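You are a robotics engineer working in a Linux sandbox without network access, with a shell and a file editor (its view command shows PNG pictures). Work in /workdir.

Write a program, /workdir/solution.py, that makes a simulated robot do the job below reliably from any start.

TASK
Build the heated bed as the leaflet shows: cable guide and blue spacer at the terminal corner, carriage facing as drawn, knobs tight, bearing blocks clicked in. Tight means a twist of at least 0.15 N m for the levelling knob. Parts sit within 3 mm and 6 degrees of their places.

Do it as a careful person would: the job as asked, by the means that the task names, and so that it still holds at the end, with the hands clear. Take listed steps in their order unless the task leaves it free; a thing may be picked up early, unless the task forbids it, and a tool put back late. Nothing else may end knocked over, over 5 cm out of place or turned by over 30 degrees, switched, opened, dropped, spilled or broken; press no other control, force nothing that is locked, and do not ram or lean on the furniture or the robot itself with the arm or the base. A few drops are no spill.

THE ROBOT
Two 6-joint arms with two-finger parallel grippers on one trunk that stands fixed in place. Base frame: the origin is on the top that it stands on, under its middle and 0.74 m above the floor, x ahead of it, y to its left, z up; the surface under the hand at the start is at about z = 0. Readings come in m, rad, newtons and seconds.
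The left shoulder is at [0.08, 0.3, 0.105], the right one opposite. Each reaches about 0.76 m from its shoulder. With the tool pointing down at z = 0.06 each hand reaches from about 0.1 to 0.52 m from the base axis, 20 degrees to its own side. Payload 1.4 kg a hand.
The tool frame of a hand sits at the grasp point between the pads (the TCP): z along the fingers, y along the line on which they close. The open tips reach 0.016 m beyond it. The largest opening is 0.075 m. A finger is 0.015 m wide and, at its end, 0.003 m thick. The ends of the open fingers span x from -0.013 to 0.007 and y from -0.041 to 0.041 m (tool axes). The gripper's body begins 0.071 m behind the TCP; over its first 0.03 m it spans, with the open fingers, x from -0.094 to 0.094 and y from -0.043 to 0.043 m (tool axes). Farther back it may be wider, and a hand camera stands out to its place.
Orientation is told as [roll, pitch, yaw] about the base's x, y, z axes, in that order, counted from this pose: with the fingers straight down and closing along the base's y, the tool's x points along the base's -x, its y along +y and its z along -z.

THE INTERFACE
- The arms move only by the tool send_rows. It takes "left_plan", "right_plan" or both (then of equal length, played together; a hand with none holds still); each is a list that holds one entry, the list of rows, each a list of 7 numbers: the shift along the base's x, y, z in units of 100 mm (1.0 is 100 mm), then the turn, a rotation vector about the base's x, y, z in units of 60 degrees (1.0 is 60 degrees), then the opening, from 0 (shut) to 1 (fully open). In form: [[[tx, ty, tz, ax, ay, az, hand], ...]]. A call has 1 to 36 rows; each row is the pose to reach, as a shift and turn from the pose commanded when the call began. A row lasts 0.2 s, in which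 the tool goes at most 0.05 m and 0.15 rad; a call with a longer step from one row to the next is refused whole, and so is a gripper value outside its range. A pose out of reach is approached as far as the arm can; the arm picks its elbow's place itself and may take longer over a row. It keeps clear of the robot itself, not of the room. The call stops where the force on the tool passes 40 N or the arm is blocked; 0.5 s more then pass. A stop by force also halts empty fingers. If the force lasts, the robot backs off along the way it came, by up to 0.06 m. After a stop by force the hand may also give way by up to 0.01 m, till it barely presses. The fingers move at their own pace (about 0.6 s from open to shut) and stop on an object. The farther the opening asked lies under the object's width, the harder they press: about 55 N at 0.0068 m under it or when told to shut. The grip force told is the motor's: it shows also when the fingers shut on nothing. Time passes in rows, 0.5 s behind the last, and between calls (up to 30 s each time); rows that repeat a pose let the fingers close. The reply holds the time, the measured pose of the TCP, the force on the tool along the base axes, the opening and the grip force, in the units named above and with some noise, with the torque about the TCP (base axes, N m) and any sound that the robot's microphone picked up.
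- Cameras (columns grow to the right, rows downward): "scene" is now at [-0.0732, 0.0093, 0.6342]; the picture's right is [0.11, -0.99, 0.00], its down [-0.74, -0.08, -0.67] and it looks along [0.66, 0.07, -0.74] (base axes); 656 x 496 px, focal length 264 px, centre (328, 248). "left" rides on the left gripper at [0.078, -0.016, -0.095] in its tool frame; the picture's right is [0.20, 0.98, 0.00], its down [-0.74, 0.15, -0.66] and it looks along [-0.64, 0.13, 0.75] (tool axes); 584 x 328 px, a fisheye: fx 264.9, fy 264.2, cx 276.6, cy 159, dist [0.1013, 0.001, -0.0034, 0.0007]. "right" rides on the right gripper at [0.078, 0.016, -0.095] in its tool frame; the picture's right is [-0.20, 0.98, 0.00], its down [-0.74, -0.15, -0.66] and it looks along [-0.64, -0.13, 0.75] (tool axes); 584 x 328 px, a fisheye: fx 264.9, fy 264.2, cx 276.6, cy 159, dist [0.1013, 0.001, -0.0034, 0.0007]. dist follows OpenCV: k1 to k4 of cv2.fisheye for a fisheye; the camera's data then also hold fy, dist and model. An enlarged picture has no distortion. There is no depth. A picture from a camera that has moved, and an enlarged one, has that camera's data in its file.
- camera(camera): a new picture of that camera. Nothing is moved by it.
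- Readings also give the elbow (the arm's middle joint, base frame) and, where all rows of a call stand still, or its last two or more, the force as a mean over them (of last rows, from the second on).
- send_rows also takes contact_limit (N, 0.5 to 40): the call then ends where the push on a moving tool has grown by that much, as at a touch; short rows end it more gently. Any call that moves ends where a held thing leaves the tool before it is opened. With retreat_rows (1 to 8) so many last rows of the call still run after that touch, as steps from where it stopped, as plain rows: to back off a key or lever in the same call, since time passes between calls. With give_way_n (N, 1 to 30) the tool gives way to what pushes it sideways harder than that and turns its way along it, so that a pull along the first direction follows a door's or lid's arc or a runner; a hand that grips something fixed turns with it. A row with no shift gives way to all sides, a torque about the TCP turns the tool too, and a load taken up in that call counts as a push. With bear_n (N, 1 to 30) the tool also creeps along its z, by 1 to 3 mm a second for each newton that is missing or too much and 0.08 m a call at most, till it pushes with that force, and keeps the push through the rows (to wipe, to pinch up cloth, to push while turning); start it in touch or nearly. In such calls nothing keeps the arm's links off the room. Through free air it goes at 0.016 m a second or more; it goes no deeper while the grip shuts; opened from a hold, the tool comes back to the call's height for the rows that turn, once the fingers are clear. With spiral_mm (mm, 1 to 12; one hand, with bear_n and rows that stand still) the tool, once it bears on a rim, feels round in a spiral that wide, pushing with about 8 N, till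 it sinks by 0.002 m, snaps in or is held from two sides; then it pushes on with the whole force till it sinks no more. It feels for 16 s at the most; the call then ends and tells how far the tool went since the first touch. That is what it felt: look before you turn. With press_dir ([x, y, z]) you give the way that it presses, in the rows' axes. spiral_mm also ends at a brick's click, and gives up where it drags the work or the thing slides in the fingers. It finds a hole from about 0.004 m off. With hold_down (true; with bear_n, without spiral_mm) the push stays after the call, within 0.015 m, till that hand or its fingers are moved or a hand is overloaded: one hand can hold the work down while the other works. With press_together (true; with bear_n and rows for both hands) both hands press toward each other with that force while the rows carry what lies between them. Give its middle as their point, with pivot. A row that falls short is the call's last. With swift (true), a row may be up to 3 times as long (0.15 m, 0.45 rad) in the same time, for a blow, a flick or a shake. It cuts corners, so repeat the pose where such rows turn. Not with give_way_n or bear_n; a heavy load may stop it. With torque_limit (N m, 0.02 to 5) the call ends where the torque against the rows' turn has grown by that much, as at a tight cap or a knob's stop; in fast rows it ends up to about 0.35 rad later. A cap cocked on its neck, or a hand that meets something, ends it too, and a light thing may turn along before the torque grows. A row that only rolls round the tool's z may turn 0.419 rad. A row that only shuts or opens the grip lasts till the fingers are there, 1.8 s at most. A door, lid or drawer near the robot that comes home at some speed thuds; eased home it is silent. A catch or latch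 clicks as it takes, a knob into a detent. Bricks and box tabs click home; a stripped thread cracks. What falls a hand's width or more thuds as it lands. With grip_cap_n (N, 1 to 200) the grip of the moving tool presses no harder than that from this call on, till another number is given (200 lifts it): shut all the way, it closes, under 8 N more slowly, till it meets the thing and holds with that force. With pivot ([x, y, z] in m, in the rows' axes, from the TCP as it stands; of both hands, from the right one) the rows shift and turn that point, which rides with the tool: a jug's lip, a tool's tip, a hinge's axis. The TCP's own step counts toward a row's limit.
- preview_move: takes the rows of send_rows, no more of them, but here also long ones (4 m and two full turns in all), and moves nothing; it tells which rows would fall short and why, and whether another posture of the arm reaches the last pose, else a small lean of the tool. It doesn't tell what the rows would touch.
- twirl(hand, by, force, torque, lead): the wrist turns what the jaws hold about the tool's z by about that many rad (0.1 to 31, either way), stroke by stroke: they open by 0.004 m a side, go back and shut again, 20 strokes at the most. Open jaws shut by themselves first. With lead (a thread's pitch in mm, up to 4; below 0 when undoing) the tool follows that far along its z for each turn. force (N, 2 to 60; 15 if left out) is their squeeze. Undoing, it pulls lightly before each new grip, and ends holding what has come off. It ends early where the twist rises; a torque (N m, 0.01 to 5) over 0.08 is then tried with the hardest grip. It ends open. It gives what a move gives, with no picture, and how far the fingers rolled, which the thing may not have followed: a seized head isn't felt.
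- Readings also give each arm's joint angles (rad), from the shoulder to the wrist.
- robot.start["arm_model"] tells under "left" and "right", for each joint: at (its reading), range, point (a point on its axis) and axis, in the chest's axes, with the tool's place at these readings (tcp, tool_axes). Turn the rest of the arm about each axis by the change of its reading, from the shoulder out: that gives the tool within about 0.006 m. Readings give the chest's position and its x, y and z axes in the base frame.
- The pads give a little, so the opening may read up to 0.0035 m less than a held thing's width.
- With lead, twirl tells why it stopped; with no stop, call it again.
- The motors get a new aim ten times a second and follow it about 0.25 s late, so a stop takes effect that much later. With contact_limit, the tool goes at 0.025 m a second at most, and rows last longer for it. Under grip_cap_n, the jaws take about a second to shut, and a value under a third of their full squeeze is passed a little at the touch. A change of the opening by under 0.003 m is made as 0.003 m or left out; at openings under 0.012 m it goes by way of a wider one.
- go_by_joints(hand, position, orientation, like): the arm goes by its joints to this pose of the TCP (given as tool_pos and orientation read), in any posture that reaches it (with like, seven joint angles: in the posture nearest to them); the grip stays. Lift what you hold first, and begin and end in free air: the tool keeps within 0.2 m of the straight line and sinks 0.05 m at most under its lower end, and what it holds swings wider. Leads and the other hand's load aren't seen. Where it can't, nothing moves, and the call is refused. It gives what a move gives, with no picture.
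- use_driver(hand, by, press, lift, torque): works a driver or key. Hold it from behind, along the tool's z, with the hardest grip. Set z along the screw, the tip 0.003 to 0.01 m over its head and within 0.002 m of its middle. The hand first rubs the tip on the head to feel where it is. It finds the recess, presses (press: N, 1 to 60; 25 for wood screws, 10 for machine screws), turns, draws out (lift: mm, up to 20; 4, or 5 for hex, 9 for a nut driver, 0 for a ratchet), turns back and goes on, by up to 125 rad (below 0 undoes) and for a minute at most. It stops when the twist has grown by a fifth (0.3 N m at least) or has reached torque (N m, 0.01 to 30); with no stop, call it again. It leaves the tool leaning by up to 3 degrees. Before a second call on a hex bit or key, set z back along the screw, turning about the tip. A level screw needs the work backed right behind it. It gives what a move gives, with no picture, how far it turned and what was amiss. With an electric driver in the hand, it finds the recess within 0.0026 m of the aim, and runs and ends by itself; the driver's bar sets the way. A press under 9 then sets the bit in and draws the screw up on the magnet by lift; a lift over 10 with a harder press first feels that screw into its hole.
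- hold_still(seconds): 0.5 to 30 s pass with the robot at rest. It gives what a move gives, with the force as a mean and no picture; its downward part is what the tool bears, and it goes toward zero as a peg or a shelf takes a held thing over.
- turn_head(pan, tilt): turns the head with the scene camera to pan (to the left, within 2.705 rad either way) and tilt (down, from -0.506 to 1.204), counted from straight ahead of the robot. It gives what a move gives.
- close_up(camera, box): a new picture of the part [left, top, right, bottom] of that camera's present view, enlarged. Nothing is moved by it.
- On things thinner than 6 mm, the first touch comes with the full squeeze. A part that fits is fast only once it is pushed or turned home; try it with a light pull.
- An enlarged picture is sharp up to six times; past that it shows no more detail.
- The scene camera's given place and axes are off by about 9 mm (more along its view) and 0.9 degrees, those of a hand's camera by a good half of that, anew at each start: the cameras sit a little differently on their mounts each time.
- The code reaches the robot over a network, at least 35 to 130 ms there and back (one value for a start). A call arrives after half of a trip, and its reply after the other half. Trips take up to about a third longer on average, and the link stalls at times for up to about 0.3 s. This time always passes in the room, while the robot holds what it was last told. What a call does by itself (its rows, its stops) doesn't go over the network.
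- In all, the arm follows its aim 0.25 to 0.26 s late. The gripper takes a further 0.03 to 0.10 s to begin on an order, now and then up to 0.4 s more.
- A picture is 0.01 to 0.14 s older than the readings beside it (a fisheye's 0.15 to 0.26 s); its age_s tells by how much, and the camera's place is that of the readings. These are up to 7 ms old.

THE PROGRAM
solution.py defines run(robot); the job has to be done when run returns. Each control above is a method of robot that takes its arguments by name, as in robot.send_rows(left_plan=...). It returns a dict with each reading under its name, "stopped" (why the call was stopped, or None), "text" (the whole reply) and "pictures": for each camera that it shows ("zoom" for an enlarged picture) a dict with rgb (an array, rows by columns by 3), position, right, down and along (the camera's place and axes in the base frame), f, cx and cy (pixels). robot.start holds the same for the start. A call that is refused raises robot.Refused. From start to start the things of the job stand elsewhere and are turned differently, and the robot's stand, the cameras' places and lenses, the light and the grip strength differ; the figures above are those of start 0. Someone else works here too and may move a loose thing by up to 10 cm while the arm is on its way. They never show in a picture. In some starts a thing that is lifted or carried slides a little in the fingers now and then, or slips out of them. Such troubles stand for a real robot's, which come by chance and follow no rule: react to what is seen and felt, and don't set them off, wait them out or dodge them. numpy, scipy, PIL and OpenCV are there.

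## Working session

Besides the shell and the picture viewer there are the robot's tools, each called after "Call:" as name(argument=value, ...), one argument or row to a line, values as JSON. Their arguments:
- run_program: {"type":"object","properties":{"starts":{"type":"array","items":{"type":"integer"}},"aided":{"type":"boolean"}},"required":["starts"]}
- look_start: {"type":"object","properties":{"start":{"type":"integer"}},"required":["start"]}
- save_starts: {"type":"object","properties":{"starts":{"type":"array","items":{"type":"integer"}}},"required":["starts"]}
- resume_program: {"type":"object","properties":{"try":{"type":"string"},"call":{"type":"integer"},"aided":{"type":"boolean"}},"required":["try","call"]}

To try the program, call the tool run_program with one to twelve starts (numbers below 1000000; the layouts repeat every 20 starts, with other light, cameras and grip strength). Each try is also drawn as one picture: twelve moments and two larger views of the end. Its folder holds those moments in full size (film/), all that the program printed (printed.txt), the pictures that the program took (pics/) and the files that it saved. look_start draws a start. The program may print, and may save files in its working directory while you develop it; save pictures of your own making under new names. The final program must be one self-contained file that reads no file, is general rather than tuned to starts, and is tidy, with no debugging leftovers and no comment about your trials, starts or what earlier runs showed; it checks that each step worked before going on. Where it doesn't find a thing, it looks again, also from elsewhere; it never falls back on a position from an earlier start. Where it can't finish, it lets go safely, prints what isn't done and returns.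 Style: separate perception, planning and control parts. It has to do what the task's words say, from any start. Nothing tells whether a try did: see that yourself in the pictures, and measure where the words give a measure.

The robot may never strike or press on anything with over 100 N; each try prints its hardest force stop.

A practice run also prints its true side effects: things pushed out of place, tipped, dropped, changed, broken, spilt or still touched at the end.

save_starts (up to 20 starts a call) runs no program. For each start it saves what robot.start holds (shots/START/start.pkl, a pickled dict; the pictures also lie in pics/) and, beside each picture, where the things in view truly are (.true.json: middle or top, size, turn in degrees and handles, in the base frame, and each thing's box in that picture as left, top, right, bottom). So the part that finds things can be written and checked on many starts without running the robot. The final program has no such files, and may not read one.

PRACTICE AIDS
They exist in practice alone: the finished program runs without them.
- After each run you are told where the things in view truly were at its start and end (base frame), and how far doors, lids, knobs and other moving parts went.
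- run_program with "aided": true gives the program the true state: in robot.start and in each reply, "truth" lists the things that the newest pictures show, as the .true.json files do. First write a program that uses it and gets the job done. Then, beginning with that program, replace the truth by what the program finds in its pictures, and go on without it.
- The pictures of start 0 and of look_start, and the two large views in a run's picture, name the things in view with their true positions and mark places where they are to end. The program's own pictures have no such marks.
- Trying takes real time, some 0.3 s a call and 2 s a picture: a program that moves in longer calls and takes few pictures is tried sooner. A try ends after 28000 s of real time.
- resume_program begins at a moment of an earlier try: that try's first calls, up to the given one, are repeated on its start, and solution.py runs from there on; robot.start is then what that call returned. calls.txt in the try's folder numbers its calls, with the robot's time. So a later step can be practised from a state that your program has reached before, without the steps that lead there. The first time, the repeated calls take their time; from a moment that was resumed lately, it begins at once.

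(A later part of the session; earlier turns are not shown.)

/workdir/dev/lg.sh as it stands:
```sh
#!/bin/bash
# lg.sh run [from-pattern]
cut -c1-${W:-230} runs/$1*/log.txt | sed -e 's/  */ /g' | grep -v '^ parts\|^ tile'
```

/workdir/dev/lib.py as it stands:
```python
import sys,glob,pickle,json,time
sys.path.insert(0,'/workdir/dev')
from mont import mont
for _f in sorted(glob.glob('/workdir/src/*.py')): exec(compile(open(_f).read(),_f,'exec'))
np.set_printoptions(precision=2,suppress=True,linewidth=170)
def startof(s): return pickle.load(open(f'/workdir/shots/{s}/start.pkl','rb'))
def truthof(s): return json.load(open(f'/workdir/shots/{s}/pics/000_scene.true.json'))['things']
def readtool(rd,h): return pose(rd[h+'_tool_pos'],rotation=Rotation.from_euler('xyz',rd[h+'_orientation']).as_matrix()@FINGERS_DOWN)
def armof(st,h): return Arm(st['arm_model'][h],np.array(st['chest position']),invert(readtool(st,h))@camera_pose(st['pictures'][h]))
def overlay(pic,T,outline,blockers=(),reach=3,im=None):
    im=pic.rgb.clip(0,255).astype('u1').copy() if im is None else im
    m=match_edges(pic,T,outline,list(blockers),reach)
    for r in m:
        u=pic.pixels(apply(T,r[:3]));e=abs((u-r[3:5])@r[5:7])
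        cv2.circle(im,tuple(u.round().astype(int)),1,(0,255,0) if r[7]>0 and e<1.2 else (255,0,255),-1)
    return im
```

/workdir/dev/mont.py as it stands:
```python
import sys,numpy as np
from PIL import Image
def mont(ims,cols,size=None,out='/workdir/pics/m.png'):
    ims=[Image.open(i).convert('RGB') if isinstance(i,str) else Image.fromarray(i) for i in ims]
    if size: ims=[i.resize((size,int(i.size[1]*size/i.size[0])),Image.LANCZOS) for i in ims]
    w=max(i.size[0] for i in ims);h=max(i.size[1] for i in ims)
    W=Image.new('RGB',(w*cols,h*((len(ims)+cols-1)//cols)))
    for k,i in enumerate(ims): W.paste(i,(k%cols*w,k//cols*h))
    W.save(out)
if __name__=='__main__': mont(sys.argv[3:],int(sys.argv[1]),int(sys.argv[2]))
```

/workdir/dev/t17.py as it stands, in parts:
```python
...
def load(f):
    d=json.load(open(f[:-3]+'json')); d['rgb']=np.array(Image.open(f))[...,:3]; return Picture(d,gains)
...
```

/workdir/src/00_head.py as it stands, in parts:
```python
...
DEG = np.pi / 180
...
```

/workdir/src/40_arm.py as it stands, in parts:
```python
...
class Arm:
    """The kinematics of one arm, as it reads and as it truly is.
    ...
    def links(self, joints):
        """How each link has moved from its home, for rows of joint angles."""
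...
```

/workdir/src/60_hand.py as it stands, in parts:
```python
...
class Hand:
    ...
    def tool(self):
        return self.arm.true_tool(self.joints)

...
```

```bash
cd /workdir; W=230 dev/lg.sh 029 | tail -90
```

```text
 misfits [1.6 1.35 1.9 4.86 1.3 1.71 1.06] [-0.11 0.07 0.12 0.54 -0.78 -0.74] [1.6 5.56 2.85] [ 10.62 -20.84 -6.23]
 .27 t30.9 l n12 lag[-0.2 -0.7 -1. 1.3 -0.4 -0.5] at[135.7 509.7 147.3] y70.2 F[ 0.5 0.5 -1.5] w75.0/0 Tz0.12 
 .28 t36.5 r n25 lag[-0.1 0.6 -0.3 -0.3 0.4 0.3] at[318. 29.6 130. ] y52.5 F[-2.9 -3.7 -2. ] w75.0/0 Tz0.02 
 fit heated bed ['d012'] [343.9 57.1 0.0 | -98.1 0.0] -> [343.4 65.1 -6.9 | -95.6 4.2] 0.98 528 [0.04 0.03 0.1 ]
 misfits [0.09] [-0.72 -1.85 -0.65 -1.47 1.02 1.25] [ 0.01 -1.41 -0.76] [-17.54 -12.94 -13.41]
 .31 t39.2 r n9 lag[0.2 0.6 0.3 0.6 0.3 0.2] at[232. 32.7 78.5] y2.5 F[ 1.1 -0.1 1.2] w75.0/0 Tz0.03 
 fit heated bed ['d013'] [343.9 57.1 0.0 | -98.1 0.0] -> [344.3 58.4 -0.6 | -97.4 1.1] 0.93 200 [0.08 0.09 0.07]
 misfits [2.38 1.51] [ 0.29 0.26 -1.97 -1.85 1.38 2.74] [-2.41 -3.99 -4.66] [-12.14 -20.91 -8.54]
 .33 t41.6 r n8 lag[-0.2 0.9 -0.8 0.7 -0.4 0.5] at[296.4 29.2 75.7] y-40.6 F[-4.2 -3.7 -0.8] w75.0/0 Tz0.04 
 fit heated bed ['d014'] [343.9 57.1 0.0 | -98.1 0.0] -> [342.2 58.2 -1.0 | -97.9 0.4] 0.98 660 [0.08 0.03 0.06]
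 misfits [2.52 1.73 1.08] [-0.12 0.83 -1.61 -2.84 1.1 2.45] [-1.34 -3.84 -4.52] [-14.88 -22.97 -4.07]
 .36 t45.0 r n12 lag[ 0.2 -0.8 0.3 0.9 -0.6 -0.5] at[245.6 -68.1 88.8] y31.3 F[3.2 3.4 0.5] w75.0/0 Tz-0.01 
 fit heated bed ['d015'] [343.9 57.1 0.0 | -98.1 0.0] -> [340.7 55.1 -2.0 | -98.1 0.2] 0.97 228 [0.25 0.08 0.55]
 misfits [1.57 1.83 1.07 1.48] [ 0.14 1.76 -3.21 -2.07 0.73 2.68] [-2.38 -0.56 -6.99] [-14. -26.14 -9.82]
 .39 t47.6 r n9 lag[ 0.4 1. -0.6 -0.5 -0.3 -0.2] at[357.5 72.1 81.9] y66.6 F[-0.3 -1.2 0.2] w75.0/0 Tz-0.06 
 fit heated bed ['d016'] [343.9 57.1 0.0 | -98.1 0.0] -> [344.5 59.8 0.9 | -98.1 0.3] 0.98 614 [0.21 0.04 0.05]
 misfits [1.75 1.57 0.98 1.53 0.92] [-0.01 1.86 -2.06 -3.35 0.77 2.53] [-2.23 1.49 -9.56] [-15.18 -26.05 -7.26]
 .42 t50.1 r n8 lag[-0.2 -1.3 1.2 0. 0.5 -0.3] at[348.6 -57.7 80.1] y105.1 F[3.5 4.1 1. ] w75.0/0 Tz0.00 
 fit heated bed ['d017'] [343.9 57.1 0.0 | -98.1 0.0] -> [344.3 56.0 -0.7 | -98.2 0.2] 0.94 364 [0.11 0.07 0.31]
 misfits [1.54 1.67 1.16 1.38 1.26 0.83] [-0.01 1.84 -1.99 -3.36 0.69 2.5 ] [-2.29 1.83 -9.73] [-15.01 -25.73 -7.63]
CHECKPOINT prepared calls 44 time 50.10 real 46
leg cable guide left 90 8.00 [258.7 -95.5 -0.0 | -105.0 0.0] [440.0 129.3 4.0 | -98.1 0.0] 0.79 0.15
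 .45 t56.0 r n22 lag[ 0. -0.3 0.3 0.3 0.3 0.5] at[ 132.5 -505.8 149.5] y-70.3 F[ 0.5 -1.4 0.7] w75.0/0 Tz0.07 
 .46 t61.9 l n26 lag[-0.1 0.9 -0.9 -0.1 0.4 -0. ] at[272.4 -97.1 77.1] y-14.9 F[-3.2 6.3 -2.4] w32.2/0 Tz-0.07 
 .47 t62.8 l n2 lag[-0.4 -0.5 -0.2 -0.4 -0.5 -0.6] at[274.9 -98.8 61.7] y-14.9 F[ 1.3 -3.2 0.4] w32.2/0 Tz0.01 
 fit cable guide ['d019'] [260.4 -96.7 0.0 | -105.0 0.0] -> [259.5 -97.2 2.5 | -101.6 0.2] 0.98 179 [0.01 0.06 0.1 ]
 fit cable guide ['d020'] [261.6 -94.0 0.0 | -125.0 0.0] -> [259.5 -97.2 2.5 | -101.6 0.2] 0.98 179 [0.01 0.06 0.1 ]
 fit cable guide ['d021'] [260.1 -99.7 0.0 | -85.0 0.0] -> [259.5 -97.2 2.5 | -101.6 0.2] 0.98 179 [0.01 0.06 0.1 ]
 fit cable guide ['d022'] [276.8 -101.1 0.0 | 75.0 0.0] -> [273.1 -100.1 10.7 | 84.4 0.4] 0.29 49 [0.03 0.15 0.25]
 .51 t64.8 l n1 lag[-0.4 1.1 -0. -0.4 0.3 0.3] at[ 276.9 -100.8 45.4] y-11.8 F[-0.2 -1.7 2.7] w32.2/0 Tz-0.08 
 .52 t65.5 l n1 lag[-0.4 0.7 0.6 -1. -0.5 0.4] at[ 277.1 -100.5 38.1] y-11.7 F[0.6 0.1 0.8] w32.2/0 Tz-0.05 
 .53 t66.4 l n1 lag[ 0. -0.6 0.8 -1. -0.5 0.3] at[ 277.7 -101.6 33.9] y-11.6 F[ 1.2 -1.1 -0.1] w32.2/0 Tz0.00 
 .54 t67.2 l n1 lag[ 0. 0.9 -0.4 -0.2 -0.5 0.4] at[ 276.8 -100.1 24.4] y-11.6 F[ 4. -4.8 1.2] w32.2/0 Tz-0.03 
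 fit cable guide ['d023'] [259.5 -97.2 2.5 | -101.6 0.0] -> [258.9 -96.9 1.6 | -101.8 0.6] 0.83 174 [0.02 0.07 0.1 ]
 .56 t69.0 l n1 lag[ 0. 0.9 -0.5 -0.2 -0.5 0.1] at[ 276.7 -100.2 24.2] y-11.3 F[ 2.3 -3.2 2.3] w17.4/17 Tz-0.01 {'grip_cap_n': 20} 
 .57 t69.8 l n1 lag[ 0.1 -1.2 -0.7 0.2 -0.5 0.1] at[276.3 -99.9 40.4] y-11.3 F[-0.2 0.6 -3.8] w17.4/17 Tz-0.03 
CHECKPOINT held cable guide calls 57 time 69.80 real 60
 .58 t72.0 l n8 lag[-0.2 -1.1 0.2 0.3 -0.8 -0.3] at[462.5 127.5 85.8] y-7.6 F[ 6. -2.4 0.7] w17.4/17 Tz0.06 
 .59 t73.0 l n2 lag[ 0.1 -0.9 0.5 -0.6 -0.5 0.5] at[458.8 127. 66.6] y-7.8 F[ 4.2 -0.7 0.9] w17.4/16 Tz0.00 
 fit cable guide ['d024'] [440.9 129.6 44.2 | -98.3 0.0] -> [440.6 129.6 44.6 | -98.4 0.4] 0.82 98 [0.02 0.09 0.14]
 in tool [21.0 0.2 19.9 | -89.5 172.6] -> [21.2 0.2 19.4 | -89.4 172.3]
 fit heated bed ['d025'] [343.9 57.1 0.0 | -98.1 0.0] -> [344.0 57.2 0.4 | -98.2 0.5] 0.99 285 [0.11 0.11 0.46]
 fit heated bed ['d026', 'd027'] [344.0 57.2 0.4 | -98.2 0.5] -> [344.1 57.2 0.6 | -98.2 0.3] 0.96 478 [0.06 0.06 0.25]
 .62 t74.2 l n2 lag[ 0.1 -1.4 0.7 -1. 0.5 0.3] at[457.3 126.7 58.2] y-7.6 F[ 5.4 -1.2 0.9] w17.4/17 Tz-0.02 
 fit cable guide ['d028'] [439.1 129.3 36.1 | -98.2 0.4] -> [439.1 129.3 36.1 | -98.2 0.4] 0.79 99 [0.02 0.09 0.13]
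 in tool [21.2 0.2 19.4 | -89.4 172.3] -> [21.2 0.1 19.4 | -89.4 172.2]
 fit heated bed ['d029'] [344.1 57.2 0.0 | -98.2 0.0] -> [343.8 57.4 0.8 | -98.2 0.4] 0.99 300 [0.1 0.1 0.39]
 fit heated bed ['d030', 'd031'] [343.8 57.4 0.8 | -98.2 0.4] -> [343.9 57.4 0.9 | -98.2 0.3] 0.98 473 [0.06 0.06 0.21]
 .65 t75.3 l n1 lag[ 0.1 -1.2 0.6 -0.7 0.4 -0.4] at[458.7 126.4 60. ] y-7.6 F[ 7. -2.7 1.3] w17.4/16 Tz0.01 
 .66 t76.1 l n1 lag[-0.3 0.5 -0.4 0.5 0.5 -0.1] at[458.5 127. 59. ] y-7.9 F[-2.1 0. -0.7] w17.4/16 Tz0.01 
 centred True [ -0.23 -0.25 -31.64]
 .67 t76.9 l n1 lag[-0.2 0.3 0.7 -0.6 0.4 0.2] at[459.5 126.7 56.5] y-7.6 F[ 2.5 -1.5 3.6] w17.4/16 Tz-0.04 
 .68 t77.7 l n1 lag[ 0.1 -0.7 1.1 -1. 0.5 0.2] at[459.4 126.8 56.9] y-7.6 F[-0.3 1.6 0.8] w17.4/16 Tz-0.07 
 .69 t78.5 l n1 lag[ 0.2 0.6 1. -0.7 0.4 0.3] at[459.7 126.6 55.6] y-7.6 F[ 4.6 -0.8 4.8] w17.4/16 Tz-0.03 
 .70 t79.2 l n1 lag[0.2 0.6 1.2 0.3 0.3 0.3] at[460. 126.6 55.5] y-7.6 F[ 2.8 -0.6 4.4] w17.4/17 Tz-0.04 
 .71 t80.0 l n1 lag[0.2 0.7 1.2 0.6 0.3 0.2] at[459.5 126.7 55.4] y-7.6 F[ 6.3 -1.6 5.4] w17.4/16 Tz-0.02 
 .72 t80.8 l n1 lag[0.2 0.8 0.8 0.7 0.4 0.3] at[457.7 127.2 53.3] y-7.6 F[1.2 0.4 1.5] w17.4/16 Tz-0.06 
 .73 t81.5 l n1 lag[ 0.2 0.5 0.8 -0.9 0.3 0.3] at[458. 127.2 46.3] y-7.6 F[-3.8 1.2 -0.2] w17.4/16 Tz0.03 
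 .74 t82.3 l n1 lag[ 0.1 0.4 0.5 -0.8 0.3 0.3] at[457.8 126.9 39.6] y-7.7 F[-2.4 1. 0. ] w17.4/16 Tz0.01 
 .75 t83.1 l n1 lag[ 0.1 0.6 0.9 -1. 0.2 0.2] at[458.5 126.6 35.1] y-7.6 F[ 0.8 -1. 1.5] w17.4/16 Tz0.00 
 .76 t83.8 l n1 lag[-0. 0.7 0.7 -0.9 0.1 0.2] at[458.4 126. 30.5] y-7.7 F[ 0. -0.2 1.5] w17.4/16 Tz-0.02 
 .77 t84.6 l n1 lag[-0.3 0.9 0.3 -0.7 -0.6 0.3] at[458.2 126. 27.1] y-7.7 F[ 0.3 -0.2 1.4] w17.4/17 Tz0.00 
 .78 t85.4 l n1 lag[-0.2 0.8 -0.1 -0.8 -0.6 0.4] at[458.8 126.2 26.2] y-7.6 F[-5.8 2.3 0.5] w17.4/16 Tz-0.04 
 down [-0.59 0.65 1.18 0.01 0.12 0.02]
 .79 t86.3 l n2 lag[-0.1 -0. 0.1 -0.2 -0.3 0. ] at[458.8 126.2 26.7] y-7.6 F[-1.2 0.2 1. ] w17.4/16 Tz0.02 
 .80 t87.1 l n1 lag[-0.1 -0.1 0.2 -0.3 -0.1 0. ] at[459.3 126. 27.1] y-7.6 F[-3.5 1.8 -1.1] w24.4/0 Tz-0.03 
 .81 t88.2 l n2 lag[-0. -1.5 0.5 0.1 -0.1 0. ] at[461.4 125.7 65.1] y-7.5 F[ 7.4 -2.9 0.7] w24.4/0 Tz0.04 
 fit heated bed ['d032'] [343.9 57.4 0.0 | -98.2 0.0] -> [344.4 57.3 1.7 | -98.1 0.6] 1.00 304 [0.11 0.11 0.43]
 fit heated bed ['d033', 'd034'] [344.4 57.3 1.7 | -98.1 0.6] -> [344.4 57.3 2.4 | -98.1 0.3] 0.96 477 [0.06 0.06 0.23]
 fit cable guide ['d035'] [440.5 129.5 5.8 | -98.1 0.3] -> [442.0 129.3 4.0 | -98.6 2.0] 0.99 139 [0.03 0.1 0.18]
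 seat cable guide [-0.01 1.52 -1.9 -1.71 -0.74 -0.48]
CHECKPOINT cable guide calls 84 time 88.20 real 78
 preview [186.7 -187.2 13.0 | 105.0 165.0] every row is in reach
leg blue spacer left 0 15.00 [190.6 -188.0 0.0 | 0.0 0.0] [440.5 129.5 8.0 | -8.1 0.0] 0.86 -0.29
 .86 t92.4 l n12 lag[ 0.1 1.2 -1.1 0.7 -0.6 -0.5] at[ 187.9 -182.7 74. ] y-75.1 F[-2.2 9.8 -3.2] w30.4/0 Tz0.00 
 .87 t93.3 l n2 lag[-0.3 -0.6 -0.1 -0.6 0.4 -0.3] at[ 189.5 -184.2 58.9] y-75.1 F[ 0.4 -4.5 1.2] w30.4/0 Tz0.05 
 fit blue spacer ['d037'] [195.1 -203.0 0.0 | 0.0 0.0] -> [195.1 -203.0 0.0 | -0.0 0.0] 0.00 0 [4. 4. 2.]
Traceback (most recent call last):
 File "solution.py", line 1958, in run
 job.fill(slot)
 ~~~~~~~~^^^^^^
 File "solution.py", line 1808, in fill
 hand = self.take(slot)
 File "solution.py", line 1667, in take
 self.examine(hand, part, slot)
 ~~~~~~~~~~~~^^^^^^^^^^^^^^^^^^
 File "solution.py", line 1655, in examine
 raise Trouble(f"the {shape.name} can't be made out")
<run_path>.Trouble: the blue spacer can't be made out
```

```bash
cd /workdir; grep "parts" runs/029_start0/log.txt | tail -1; python3 dev/mont.py 2 640 runs/029_start0/d036* runs/029_start0/d037*
```

```text
  parts d036 [('kn', '[397.6 -231.9 0.0 | 0.0 0.0]'), ('be', '[508.9 -208.6 -0.0 | 165.0 0.0]'), ('be', '[626.3 -320.4 0.0 | 45.0 0.0]'), ('or', '[221.0 -145.3 0.0 | 0.0 0.0]'), ('or', '[313.0 -226.0 0.0 | 0.0 0.0]'), ('bl', '[195.1 -203.0 0.0 | 0.0 0.0]')]
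```

View /workdir/pics/m.png

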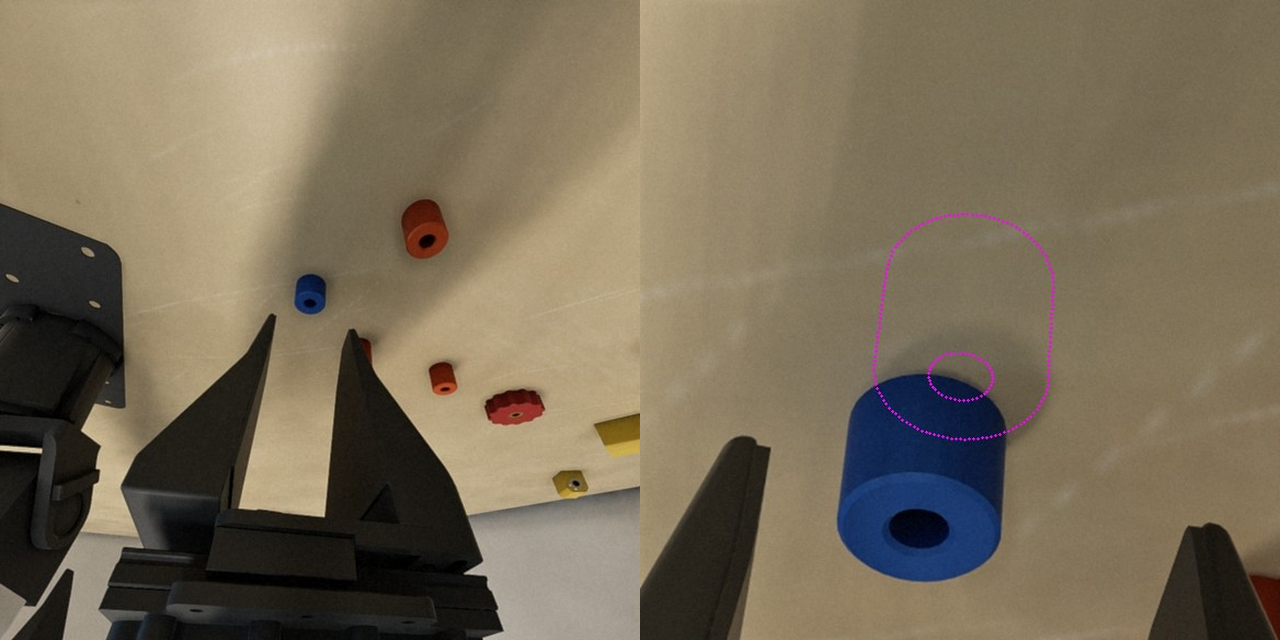

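```bash
cd /workdir; cat > dev/t21.py <<'EOF'
from lib import *
st=startof(0)
def jac(arm,q):
    moves=arm.links(q);tool=moves[-1]@arm.tool
    axes=np.einsum('kij,kj->ki',moves[:,:3,:3],arm.axes);pts=np.einsum('kij,kj->ki',moves[:,:3,:3],arm.points)+moves[:,:3,3]
    return np.c_[np.cross(axes,tool[:3,3]-pts),axes]
for run,s in (('028_start0',0),('028_start21',1),('028_start42',2)):
    data,model,chest=pickle.load(open(f'/workdir/runs/{run}/fr.pkl','rb'))
    for side in ('right','left'):
        arm=Arm(model[side],np.array(chest),np.eye(4))
        D=[d for i,d in enumerate([d for d in data if d['side']==side]) if not 32<=i<64]
        lag=np.array([d['aim']-d['motors'] for d in D]);tau=np.array([-jac(arm,d['motors'])@np.r_[d['F'],d['T']] for d in D])
        print(run,side,*['%.1f/%.2f(%.2f)'%(*np.polyfit(lag[:,j],tau[:,j],1),np.corrcoef(lag[:,j],tau[:,j])[0,1]) for j in range(6)])
print(arm.limits/DEG)
EOF
cd dev; python3 t21.py; cd ..; python3 - <<'EOF'
import pickle
d=pickle.load(open('/workdir/runs/028_start0/fr.pkl','rb'))[0]
print(d[5]['text'])
print(pickle.load(open('/workdir/shots/0/start.pkl','rb')).keys())
EOF
```

```text
028_start0 right 31.3/-0.01(0.62) -4.0/-0.12(-0.11) 89.6/0.07(0.75) -14.2/-0.00(-0.23) -1.6/0.01(-0.09) 8.5/-0.01(0.78)
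028_start0 left 30.0/0.03(0.62) -8.8/-0.05(-0.22) 78.7/0.29(0.71) -16.1/0.13(-0.30) -0.3/0.02(-0.03) 7.7/0.00(0.77)
028_start21 right 32.6/0.01(0.68) -9.1/-0.11(-0.25) 91.1/0.04(0.72) -21.3/0.02(-0.26) -4.5/-0.00(-0.31) 6.5/-0.00(0.67)
028_start21 left 22.2/0.01(0.49) -5.3/-0.02(-0.16) 74.0/0.30(0.69) -17.6/0.06(-0.33) -0.8/0.00(-0.06) 6.2/-0.00(0.69)
028_start42 right 30.1/-0.01(0.68) -16.7/-0.17(-0.40) 91.0/-0.05(0.77) -29.4/-0.02(-0.41) -1.1/0.02(-0.09) 6.1/-0.00(0.64)
028_start42 left 23.0/0.05(0.47) -11.4/-0.09(-0.25) 80.8/0.07(0.72) -24.8/0.02(-0.38) 0.7/0.01(0.07) 7.1/0.00(0.78)
[[-148.  173.]
 [ -88.  118.]
 [   2.  175.]
 [ -88.   88.]
 [   2.  178.]
 [-118.  118.]]
time: 12.3
left_tool_pos: [0.3986, 0.2941, 0.1253]
left_orientation: [-0.014, 0.007, 0.002]
left_contact_force: [-0.2, -0.7, -0.5]
left_ft_torque: [0.02, 0.0, 0.01]
left_gripper_width: 0.075
left_finger_force: 0.0
left_joint angles: [0.01, 0.442, 0.0, 1.283, 1.424, 1.557, 0.01]
left_elbow: [0.1928, 0.299, 0.3441]
right_tool_pos: [0.3976, -0.2428, 0.1113]
right_orientation: [0.129, -0.167, -0.15]
right_contact_force: [-4.3, -1.6, -1.9]
right_ft_torque: [-0.06, 0.01, 0.03]
right_gripper_width: 0.075
right_finger_force: 0.1
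right_joint angles: [0.096, 0.25, 0.0, 1.588, 1.11, 1.485, 0.243]
right_elbow: [0.145, -0.2919, 0.3608]
right joints allow a turn about the tool's z of: [1.745, -2.443]
chest position: [-0.0, 0.0001, 0.1048]
chest axes: [[1.0, 0.0, 0.0], [0.0, 1.0, 0.0], [0.0, 0.0, 1.0]]
head pan, tilt: [0.106, 0.84]
dict_keys(['stopped', 'text', 'time', 'left_tool_pos', 'left_orientation', 'left_contact_force', 'left_ft_torque', 'left_gripper_width', 'left_finger_force', 'left_joint angles', 'left_elbow', 'right_tool_pos', 'right_orientation', 'right_contact_force', 'right_ft_torque', 'right_gripper_width', 'right_finger_force', 'right_joint angles', 'right_elbow', 'chest position', 'chest axes', 'head pan, tilt', 'pictures', 'arm_model'])
```

```bash
cd /workdir && wc -l src/* dev/*.py && cat src/00_head.py src/10_models.py
```

```text
   230 src/00_head.py
   210 src/10_models.py
   164 src/20_fit.py
   138 src/30_find.py
    77 src/35_bench.py
   110 src/40_arm.py
   286 src/50_plan.py
   219 src/60_hand.py
   382 src/70_job.py
    36 dev/base0.py
    23 dev/build.py
    25 dev/cal0.py
   103 dev/core0.py
   133 dev/dbg.py
    22 dev/kin.py
    16 dev/lib.py
    10 dev/mont.py
    17 dev/ortho.py
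    14 dev/plot.py
    42 dev/t1.py
    31 dev/t10.py
    19 dev/t11.py
    12 dev/t12.py
     9 dev/t13.py
    19 dev/t14.py
    27 dev/t15.py
    27 dev/t16.py
    24 dev/t17.py
    15 dev/t18.py
    17 dev/t19.py
    28 dev/t2.py
     9 dev/t20.py
    14 dev/t21.py
     3 dev/t3.py
    24 dev/t4.py
    21 dev/t5.py
    10 dev/t6.py
    22 dev/t7.py
    13 dev/t8.py
    67 dev/t9.py
   118 dev/x0.py
    21 dev/x1.py
    60 dev/x10.py
    15 dev/x11.py
    30 dev/x12.py
    26 dev/x2.py
    17 dev/x3.py
    29 dev/x4.py
    37 dev/x5.py
    77 dev/x6.py
    37 dev/x7.py
    30 dev/x8.py
    56 dev/x9.py
    22 dev/xk.py
  3243 total
"""Builds the heated bed of the leaflet with a two-armed robot.

The file has six parts:
  geometry    poses and convex solids
  models      shapes of the parts, the leaflet and the gripper
  perception  pictures, colour search and edge fitting
  planning    arm kinematics, calibration, clearances and grasps
  control     moving one hand in calibrated coordinates
  job         the steps of the leaflet, each with its check

Lengths are in metres and angles in radians unless a name or MM says otherwise.
A pose is a 4 x 4 matrix.  Every part has its origin in the middle of its
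underside (the cable guide under its eye) and its z axis up.
"""
import re
from collections import namedtuple
from copy import copy
from functools import lru_cache
from itertools import product

import cv2
import numpy as np
from scipy.optimize import least_squares
from scipy.spatial import ConvexHull
from scipy.spatial.transform import Rotation

MM = 1e-3
DEG = np.pi / 180
UP = np.array([0.0, 0.0, 1.0])


class Trouble(Exception):
    """A step did not work; the message says what was seen or felt."""


# ----------------------------------------------------------------------------
# Geometry
# ----------------------------------------------------------------------------

def pose(position=(0, 0, 0), yaw=0.0, rotation=None):
    result = np.eye(4)
    c, s = np.cos(yaw), np.sin(yaw)
    result[:3, :3] = [[c, -s, 0], [s, c, 0], [0, 0, 1]] if rotation is None else rotation
    result[:3, 3] = position
    return result


def turned(vector):
    """The pose that turns by a rotation vector."""
    return pose(rotation=cv2.Rodrigues(np.asarray(vector, float))[0])


def motion(vector):
    """The pose given by a shift and a rotation vector."""
    return pose(vector[:3]) @ turned(vector[3:])


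def rotation_vector(transform):
    return Rotation.from_matrix(transform[..., :3, :3]).as_rotvec()


def motion_vector(transform):
    return np.r_[transform[:3, 3], rotation_vector(transform)]


def invert(transform):
    return np.linalg.inv(transform)


def apply(transform, points):
    return np.asarray(points) @ transform[:3, :3].T + transform[:3, 3]


def difference(goal, start):
    """The shift and the turn about the base's axes that lead from one pose to another."""
    return np.r_[goal[:3, 3] - start[:3, 3], rotation_vector(goal @ invert(start))]


def advanced(start, change):
    return pose(start[:3, 3] + change[:3], rotation=turned(change[3:])[:3, :3] @ start[:3, :3])


def raised(transform, height):
    return pose(height * UP) @ transform


def yaw_of(transform):
    return np.arctan2(transform[1, 0], transform[0, 0])


def lean_of(transform):
    """The angle between a pose's z axis and the vertical."""
    return np.arccos(np.clip(transform[2, 2], -1, 1))


def levelled(transform, height=0.0):
    """The same place and heading, upright at the given height."""
    return pose([transform[0, 3], transform[1, 3], height], yaw_of(transform))


def ground_gap(first, second):
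    return np.linalg.norm(first[:2, 3] - second[:2, 3])


def wrap(angle, period=2 * np.pi):
    return (angle + period / 2) % period - period / 2


def ramp(value, low, high):
    return np.clip((value - low) / (high - low), 0, 1)


def unit(vectors):
    return vectors / (np.linalg.norm(vectors, axis=-1, keepdims=True) + 1e-12)


def line_edges(start, end, outward, step):
    """Samples of a straight edge as rows of point, tangent and outward direction."""
    start, end = np.asarray(start, float), np.asarray(end, float)
    count = max(2, int(np.linalg.norm(end - start) / step))
    share = (np.arange(count)[:, None] + 0.5) / count
    return np.c_[start + share * (end - start), np.tile(np.r_[unit(end - start), outward], (count, 1))]


def rectangle_edges(x0, x1, y0, y1, z, step, trim=0.0):
    """The sides at y0, x1, y1 and x0 of a level rectangle, without its corners."""
    return [line_edges((x0 + trim, y0, z), (x1 - trim, y0, z), (0, -1, 0), step),
            line_edges((x1, y0 + trim, z), (x1, y1 - trim, z), (1, 0, 0), step),
            line_edges((x0 + trim, y1, z), (x1 - trim, y1, z), (0, 1, 0), step),
            line_edges((x0, y0 + trim, z), (x0, y1 - trim, z), (-1, 0, 0), step)]


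def circle_edges(centre, radius, step):
    angles = np.linspace(0, 2 * np.pi, max(12, int(2 * np.pi * radius / step)), endpoint=False)
    out = np.c_[np.cos(angles), np.sin(angles), 0 * angles]
    return np.c_[centre + radius * out, np.cross(UP, out), out]


class Solid:
    """A convex body given by its corners."""

    def __init__(self, corners):
        corners = np.asarray(corners, float)
        hull = ConvexHull(corners)
        self.corners = corners[np.sort(hull.vertices)]
        pairs = np.unique(np.sort(hull.simplices[:, [0, 1, 1, 2, 2, 0]].reshape(-1, 2)), axis=0)
        self.seams = np.searchsorted(np.sort(hull.vertices), pairs)
        self.planes = np.unique(hull.equations.round(7), axis=0)
        self.centre = self.corners.mean(0)
        self.radius = np.linalg.norm(self.corners - self.centre, axis=1).max()

    def moved(self, transform):
        other = copy(self)
        other.corners = apply(transform, self.corners)
        other.planes = self.planes @ invert(transform)
        other.centre = apply(transform, self.centre)
        return other

    def distance(self, points):
        """A lower bound of the distance to the body; negative inside."""
        return (points @ self.planes[:, :3].T + self.planes[:, 3]).max(-1)

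    def hides(self, eye, points, margin, beyond=False):
        """Whether the sight lines to the points (or on past them) meet the body."""
        rays = points - eye
        aside = np.linalg.norm(np.cross(unit(rays), self.centre - eye), axis=1)
        near = np.flatnonzero(aside < self.radius + 2 * abs(margin))
        room = margin - self.planes[:, :3] @ eye - self.planes[:, 3]
        rate = rays[near] @ self.planes[:, :3].T
        share = room / np.where(abs(rate) < 1e-12, 1e-12, rate)
        enter = np.where(rate < 0, share, 0).max(1, initial=0)
        leave = np.where(rate >= 0, share, np.inf).min(1, initial=np.inf if beyond else 1)
        hidden = np.zeros(len(points), bool)
        hidden[near] = enter < leave
        return hidden

    def rim(self, eye, step):
        """Edge samples along the body's silhouette as seen from the eye."""
        along = unit(self.centre - eye)
        across = unit(np.cross(along, np.eye(3)[np.argmin(abs(along))]))
        rays = self.corners - eye
        flat = np.c_[rays @ across, rays @ np.cross(along, across)] / np.maximum(rays @ along, MM)[:, None]
        order = cv2.convexHull((flat * 1000).astype(np.float32), returnPoints=False)[:, 0]
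        start = self.corners[order]
        side = np.roll(start, -1, axis=0) - start
        length = np.linalg.norm(np.cross(side, along), axis=1) + 1e-12
        ends = np.cumsum(length)
        at = np.arange(step / 2, ends[-1], step)
        index = np.searchsorted(ends, at)
        points = start[index] + side[index] * (1 - (ends[index] - at) / length[index])[:, None]
        return np.c_[points, unit(side[index]), points - self.centre]


def box(x0, x1, y0, y1, z0, z1, bevel=0.0):
    """A box with bevelled edges; all measures in mm."""
    middle = np.array([x0 + x1, y0 + y1, z0 + z1]) / 2
    half = abs(np.array([x1 - x0, y1 - y0, z1 - z0])) / 2
    return Solid([(middle + np.multiply(signs, half - bevel * (1 - axis))) * MM
                  for signs in product((-1, 1), repeat=3) for axis in np.eye(3)])


def cylinder(radius, z0, z1, bevel=0.0, at=(0, 0), sides=40):
    """An upright cylinder with bevelled rims; all measures in mm."""
    angles = np.linspace(0, 2 * np.pi, sides, endpoint=False)
    rings = ((radius - bevel, z0), (radius, z0 + bevel), (radius, z1 - bevel), (radius - bevel, z1))
    return Solid(np.vstack([np.c_[at[0] + r * np.cos(angles), at[1] + r * np.sin(angles), np.full(sides, z)]
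                            for r, z in rings]) * MM)


def prism(outline, z0, z1):
    """An upright prism on a convex outline; all measures in mm."""
    return Solid([np.array([x, y, z]) * MM for x, y in outline for z in (z0, z1)])


def placed(solids, transform):
    return [solid.moved(transform) for solid in solids]


def unhidden(edges, solids, eye, margin, beyond=False):
    """The edge samples that none of the solids hides."""
    for solid in solids:
        edges = edges[~solid.hides(eye, edges[:, :3], margin, beyond)]
    return edges


def silhouette(solids, eye, step, fillers=()):
    """Edge samples of the outline of several solids taken as one body."""
    bodies = list(solids) + list(fillers)
    return np.vstack([unhidden(solid.rim(eye, step), [b for b in bodies if b is not solid], eye, 0.25 * MM, True)
                      for solid in solids])


# ----------------------------------------------------------------------------
# Models
# ----------------------------------------------------------------------------

def paint(hue, spread, saturation):
    """A test that gives 1 for colours of this hue (in degrees) and saturation, else 0."""
    def likeness(rgb):
        red, green, blue = rgb[..., 0], rgb[..., 1], rgb[..., 2]
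        top = np.maximum(np.maximum(red, green), blue)
        strength = (top - np.minimum(np.minimum(red, green), blue)) / (top + 4)
        angle = np.arctan2(3 ** 0.5 * (green - blue), 2 * red - green - blue) / DEG
        return (ramp(strength, saturation - 0.07, saturation + 0.07) * ramp(top, 15, 30)
                * ramp(spread - abs(wrap(angle - hue, 360)), -3, 3))
    return likeness


RED, ORANGE, YELLOW = paint(-2, 13, 0.33), paint(17, 11, 0.47), paint(46, 14, 0.52)
GREEN, BLUE, BRASS = paint(133, 51, 0.3), paint(222, 25, 0.47), paint(44, 20, 0.3)


def warmth(rgb):
    return (rgb[..., 0] - rgb[..., 2]) / (rgb.max(-1) + 4)


def brightening(inner, outer):
    return np.log((outer.mean(-1) + 8) / (inner.mean(-1) + 8))


def darker(inner, outer):
    return ramp(brightening(inner, outer), 0.2, 0.6)


def lighter(inner, outer):
    return darker(outer, inner)


def black_inside(inner, outer):
    return darker(inner, outer) * ramp(inner.mean(-1), 85, 65)


def black_on_table(inner, outer):
    return black_inside(inner, outer) * ramp(warmth(outer), 0.05, 0.12)


def grey_on_black(inner, outer):
    return black_inside(outer, inner) * ramp(warmth(inner), 0.2, 0.12)


def grey_on_other(inner, outer):
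    on_table = ramp(warmth(outer) - warmth(inner), 0.08, 0.18) * ramp(inner.mean(-1), 35, 55)
    return np.maximum(on_table, grey_on_black(inner, outer))


def stripe(inner, outer):
    return ramp(brightening(outer, inner), 0.04, 0.12) * ramp(inner.mean(-1), 95, 75)


class Shape:
    """A kind of part: its exact and rough solids, its colour and the turn after which it looks the same."""

    def __init__(self, name, solids, rough, colour=None, period=2 * np.pi, hole=None, fillers=()):
        self.name, self.colour, self.period, self.hole = name, colour, period, hole
        self.solids, self.rough, self.fillers = solids, rough, list(fillers)
        self.corners = np.vstack([solid.corners for solid in self.solids])
        self.hull = Solid(self.corners)
        self.centre = (self.corners.min(0) + self.corners.max(0)) / 2
        self.height = self.corners[:, 2].max()
        self.radius = np.linalg.norm(self.corners - self.centre, axis=1).max()

    def step(self, eye, f):
        """The spacing of edge samples that comes to some four pixels."""
        return 4 * np.linalg.norm(eye - self.centre) / f

    def outline(self, eye, f, reach):
        """The edges seen from the eye, in groups of samples, colour test and weight."""
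        def leaves(inner, outer):
            return self.colour(inner) * (1 - self.colour(outer))

        step = self.step(eye, f)
        groups = [(silhouette(self.solids, eye, step, self.fillers), leaves, 1.0)]
        if self.hole and reach < self.hole[0] * 4 / step and eye[2] > self.hole[1]:
            radius, height, test = self.hole
            groups.append((unhidden(circle_edges(height * UP, radius, step), self.solids[1:], eye, -MM), test, 0.5))
        return groups


STUD_PITCH, STUD_TOP, BED_TOP = 85 * MM, 34 * MM, 4 * MM
STUDS = np.array([(-1, 1, 0), (1, 1, 0), (1, -1, 0), (-1, -1, 0)]) * STUD_PITCH
POCKETS = np.array([(-36, 24, 3), (-36, -24, 3), (36, 0, 3)]) * MM
POCKET_DEPTH = 6 * MM


class Bed(Shape):
    """The bed as it lies; the first stud is the one at the terminal corner."""

    def __init__(self):
        self.studs = [cylinder(2.5, 4, 34, 0.9, stud[:2] / MM, 12) for stud in STUDS]
        self.raised = [box(-62, 62, -62, 62, 4, 9.5), box(-63, -29, 92, 111, 4, 16)]
        body = [box(-110, 110, -110, 110, 0, 4)] + self.raised
        super().__init__("heated bed", body + self.studs, body + [box(-2.5, 2.5, -2.5, 2.5, 4, 34).moved(pose(stud))
                                                                  for stud in STUDS])
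        step = 2.5 * MM
        self.decal = np.vstack(rectangle_edges(*np.array([-108, 108, -108, 108, 4]) * MM, step, 3 * MM))
        self.pad = np.vstack(rectangle_edges(*np.array([-62, 62, -62, 62, 7]) * MM, 2 * step, 4 * MM))
        sides = rectangle_edges(*np.array([-97.2, -72.9, 72.9, 108, 4]) * MM, step / 2, 2 * MM)
        self.patch = np.vstack([sides[0], sides[1], sides[3]])
        lines = [(2.537 + 5.21 * k + 1.32 * side, side) for k in range(-20, 20) for side in (-1, 1)]
        stripes = np.vstack([line_edges((-0.1, y * MM, BED_TOP), (0.1, y * MM, BED_TOP), (0, side, 0), 8 * MM)
                             for y, side in lines])
        x, y = stripes[:, 0] / MM, stripes[:, 1] / MM
        printed = ((abs(x) < 57) & (abs(y) > 84)) | ((x < -70) & (y > 70))
        self.stripes = stripes[~printed & (np.maximum(abs(x), abs(y)) > 66)]

    def outline(self, eye, f, reach):
        def flat(edges):
            return unhidden(edges, self.raised + self.studs, eye, MM)

        groups = [(flat(self.decal), black_on_table if reach > 8 else black_inside, 1.0)]
        if reach > 5:
            return groups + [(self.pad, grey_on_black, 0.5)]
        sights = self.stripes[:, :3] - eye
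        widths = 2.6 * MM * f * np.hypot(sights[:, 0], sights[:, 2]) / (sights ** 2).sum(1)
        shafts = np.vstack([stud.rim(eye, 1.5 * MM) for stud in self.studs])
        shafts = shafts[(abs(shafts[:, 5]) > 0.99) & (np.linalg.norm(shafts[:, :3] - eye, axis=1) < f * 0.5 * MM)]
        return groups + [(flat(self.patch), grey_on_black, 1.0), (shafts, grey_on_black, 0.5),
                         (flat(self.stripes[widths > reach + 1]), stripe, 0.5)]


class Carriage(Shape):
    def __init__(self):
        self.plate = [box(-54.45, 54.45, -49.5, 49.5, 0, 3)]
        for stud in STUDS:
            self.plate.append(box(50, 120, -8.55, 8.55, 0, 3).moved(pose(yaw=np.arctan2(stud[1], stud[0]))))
            self.plate.append(cylinder(11.35, 0, 3, at=stud[:2] / MM, sides=24))
        self.clamp = box(-7.6, 7.6, -21.7, 21.7, 2.4, 28, 0.6)
        self.frames = [box(-14.3, 14.3, -19.3, 19.3, 0, 6).moved(pose(pocket)) for pocket in POCKETS]
        arms = [box(-132, 132, -10, 10, 0, 3).moved(pose(yaw=side * 45 * DEG)) for side in (-1, 1)]
        super().__init__("carriage", self.plate + self.frames + [self.clamp],
                         self.plate[:1] + arms + self.frames + [box(-8, 8, -22, 22, 3, 28)])

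    def outline(self, eye, f, reach):
        step, black = self.step(eye, f), self.frames + [self.clamp]
        groups = [(unhidden(silhouette(self.plate, eye, 1.5 * step), black, eye, 0.3 * MM), grey_on_other, 1.0),
                  (silhouette(black, eye, step), black_inside, 1.0)]
        if reach * step / 4 > 3 * MM:
            return groups
        insides = []
        for x, y, z in POCKETS:
            floor, rim = (rectangle_edges(x - a, x + a, y - b, y + b, z + h, step, 4 * MM)
                          for a, b, h in np.array([(11.4, 16.3, 0), (11.85, 16.75, 5.9)]) * MM)
            insides += [low if (eye - low[0, :3]) @ low[0, 6:] < 0 else high for low, high in zip(floor, rim)]
        return groups + [(unhidden(np.vstack(insides), [self.clamp], eye, 0.5 * MM), grey_on_black, 1.0)]


def brass_on_red(inner, outer):
    return BRASS(inner) * RED(outer)


def make_knob():
    lobe = prism([(19.88, 0), (19.64, 1.57), (19.64, -1.57), (17.6, 3.07), (17.6, -3.07)], 0, 13)
    return Shape("knob", [lobe.moved(pose(yaw=k * 30 * DEG)) for k in range(12)], [cylinder(20.4, 0, 13, sides=12)],
                 RED, 30 * DEG, (5.2 * MM, 13 * MM, brass_on_red), [cylinder(18.3, 0, 13, sides=24)])


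def make_guide():
    prongs = [box(3 * side, 9 * side, 13, 26, 3, 17, 0.8) for side in (-1, 1)]
    solids = [cylinder(9, 0, 4.2, 0.8), box(-8, 8, 0, 15, 0, 4.2, 0.8), box(-9, 9, 13, 26, 0, 8, 0.8)] + prongs
    return Shape("cable guide", solids, [box(-9, 9, -9, 13, 0, 4.2), box(-9, 9, 13, 26, 0, 17)], GREEN)


def make_spacer(name, height, colour):
    return Shape(name, [cylinder(8, 0, height, 0.6)], [cylinder(8.3, 0, height, sides=10)], colour, 0.0,
                 (2.93 * MM, (height - 0.6) * MM, darker))


def make_block():
    section = ((11, 0), (11, 20.9), (6.6, 26))
    corners = [(x * side, y, z) for x, z in section for side in (-1, 1) for y in (-16, 16)]
    solids = [Solid(np.array(corners) * MM)]
    return Shape("bearing block", solids, solids, YELLOW, np.pi)


BED, CARRIAGE, KNOB, GUIDE, BLOCK = Bed(), Carriage(), make_knob(), make_guide(), make_block()
SHORT_SPACER, TALL_SPACER = make_spacer("blue spacer", 14, BLUE), make_spacer("orange spacer", 18, ORANGE)
SMALL_SHAPES = (KNOB, BLOCK, GUIDE, TALL_SPACER, SHORT_SPACER)

# A sheet of 420 by 297 mm that leans back from the middle of its lower edge.
LEAFLET = Solid(np.array([(x, y, z) for x, z in ((0, 0), (193, 0), (135, 265)) for y in (-210, 210)]) * MM)

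FINGER_TIP = 16 * MM
# Cross-sections of a finger from its tip back: z, least x, greatest x and thickness, in mm in the tool's frame.
FINGER_SECTIONS = ((16, -5, 6, 3), (0, -20, 6.5, 6), (-20, -37, 6.5, 14), (-35, -50, 6.5, 22), (-55, -90, 6.5, 36))
FINGER = [Solid(np.array([(x, y, z) for z, x0, x1, thickness in pair for x in (x0, x1) for y in (0, thickness)]) * MM)
          for pair in zip(FINGER_SECTIONS, FINGER_SECTIONS[1:])]
FINGER.append(box(-98, 12, -40, 50, -95, -52))
WRIST = [box(-80, -8, -36, 36, -220, -95),
         box(-18, 18, -36, 36, -32, 4).moved(pose([78 * MM, 0, -95 * MM]) @ turned([0, -40 * DEG, 0]))]


def fingers(width):
    """The solids of the fingers and their slides in the tool's frame, for an opening."""
    sides = [pose([0, side * width / 2, 0], rotation=np.diag([1, side, 1])) for side in (-1, 1)]
    return [solid.moved(side) for side in sides for solid in FINGER]


# The arm's turret and the camera's mast, each with the berth that the robot gives it.
TURRET = [cylinder(58, 0, 200, sides=12), box(-37, 37, -101, 101, 0, 6)]
MAST = [cylinder(52, 0, 60, sides=12), box(-100, 42, -42, 42, 0, 600)]
```

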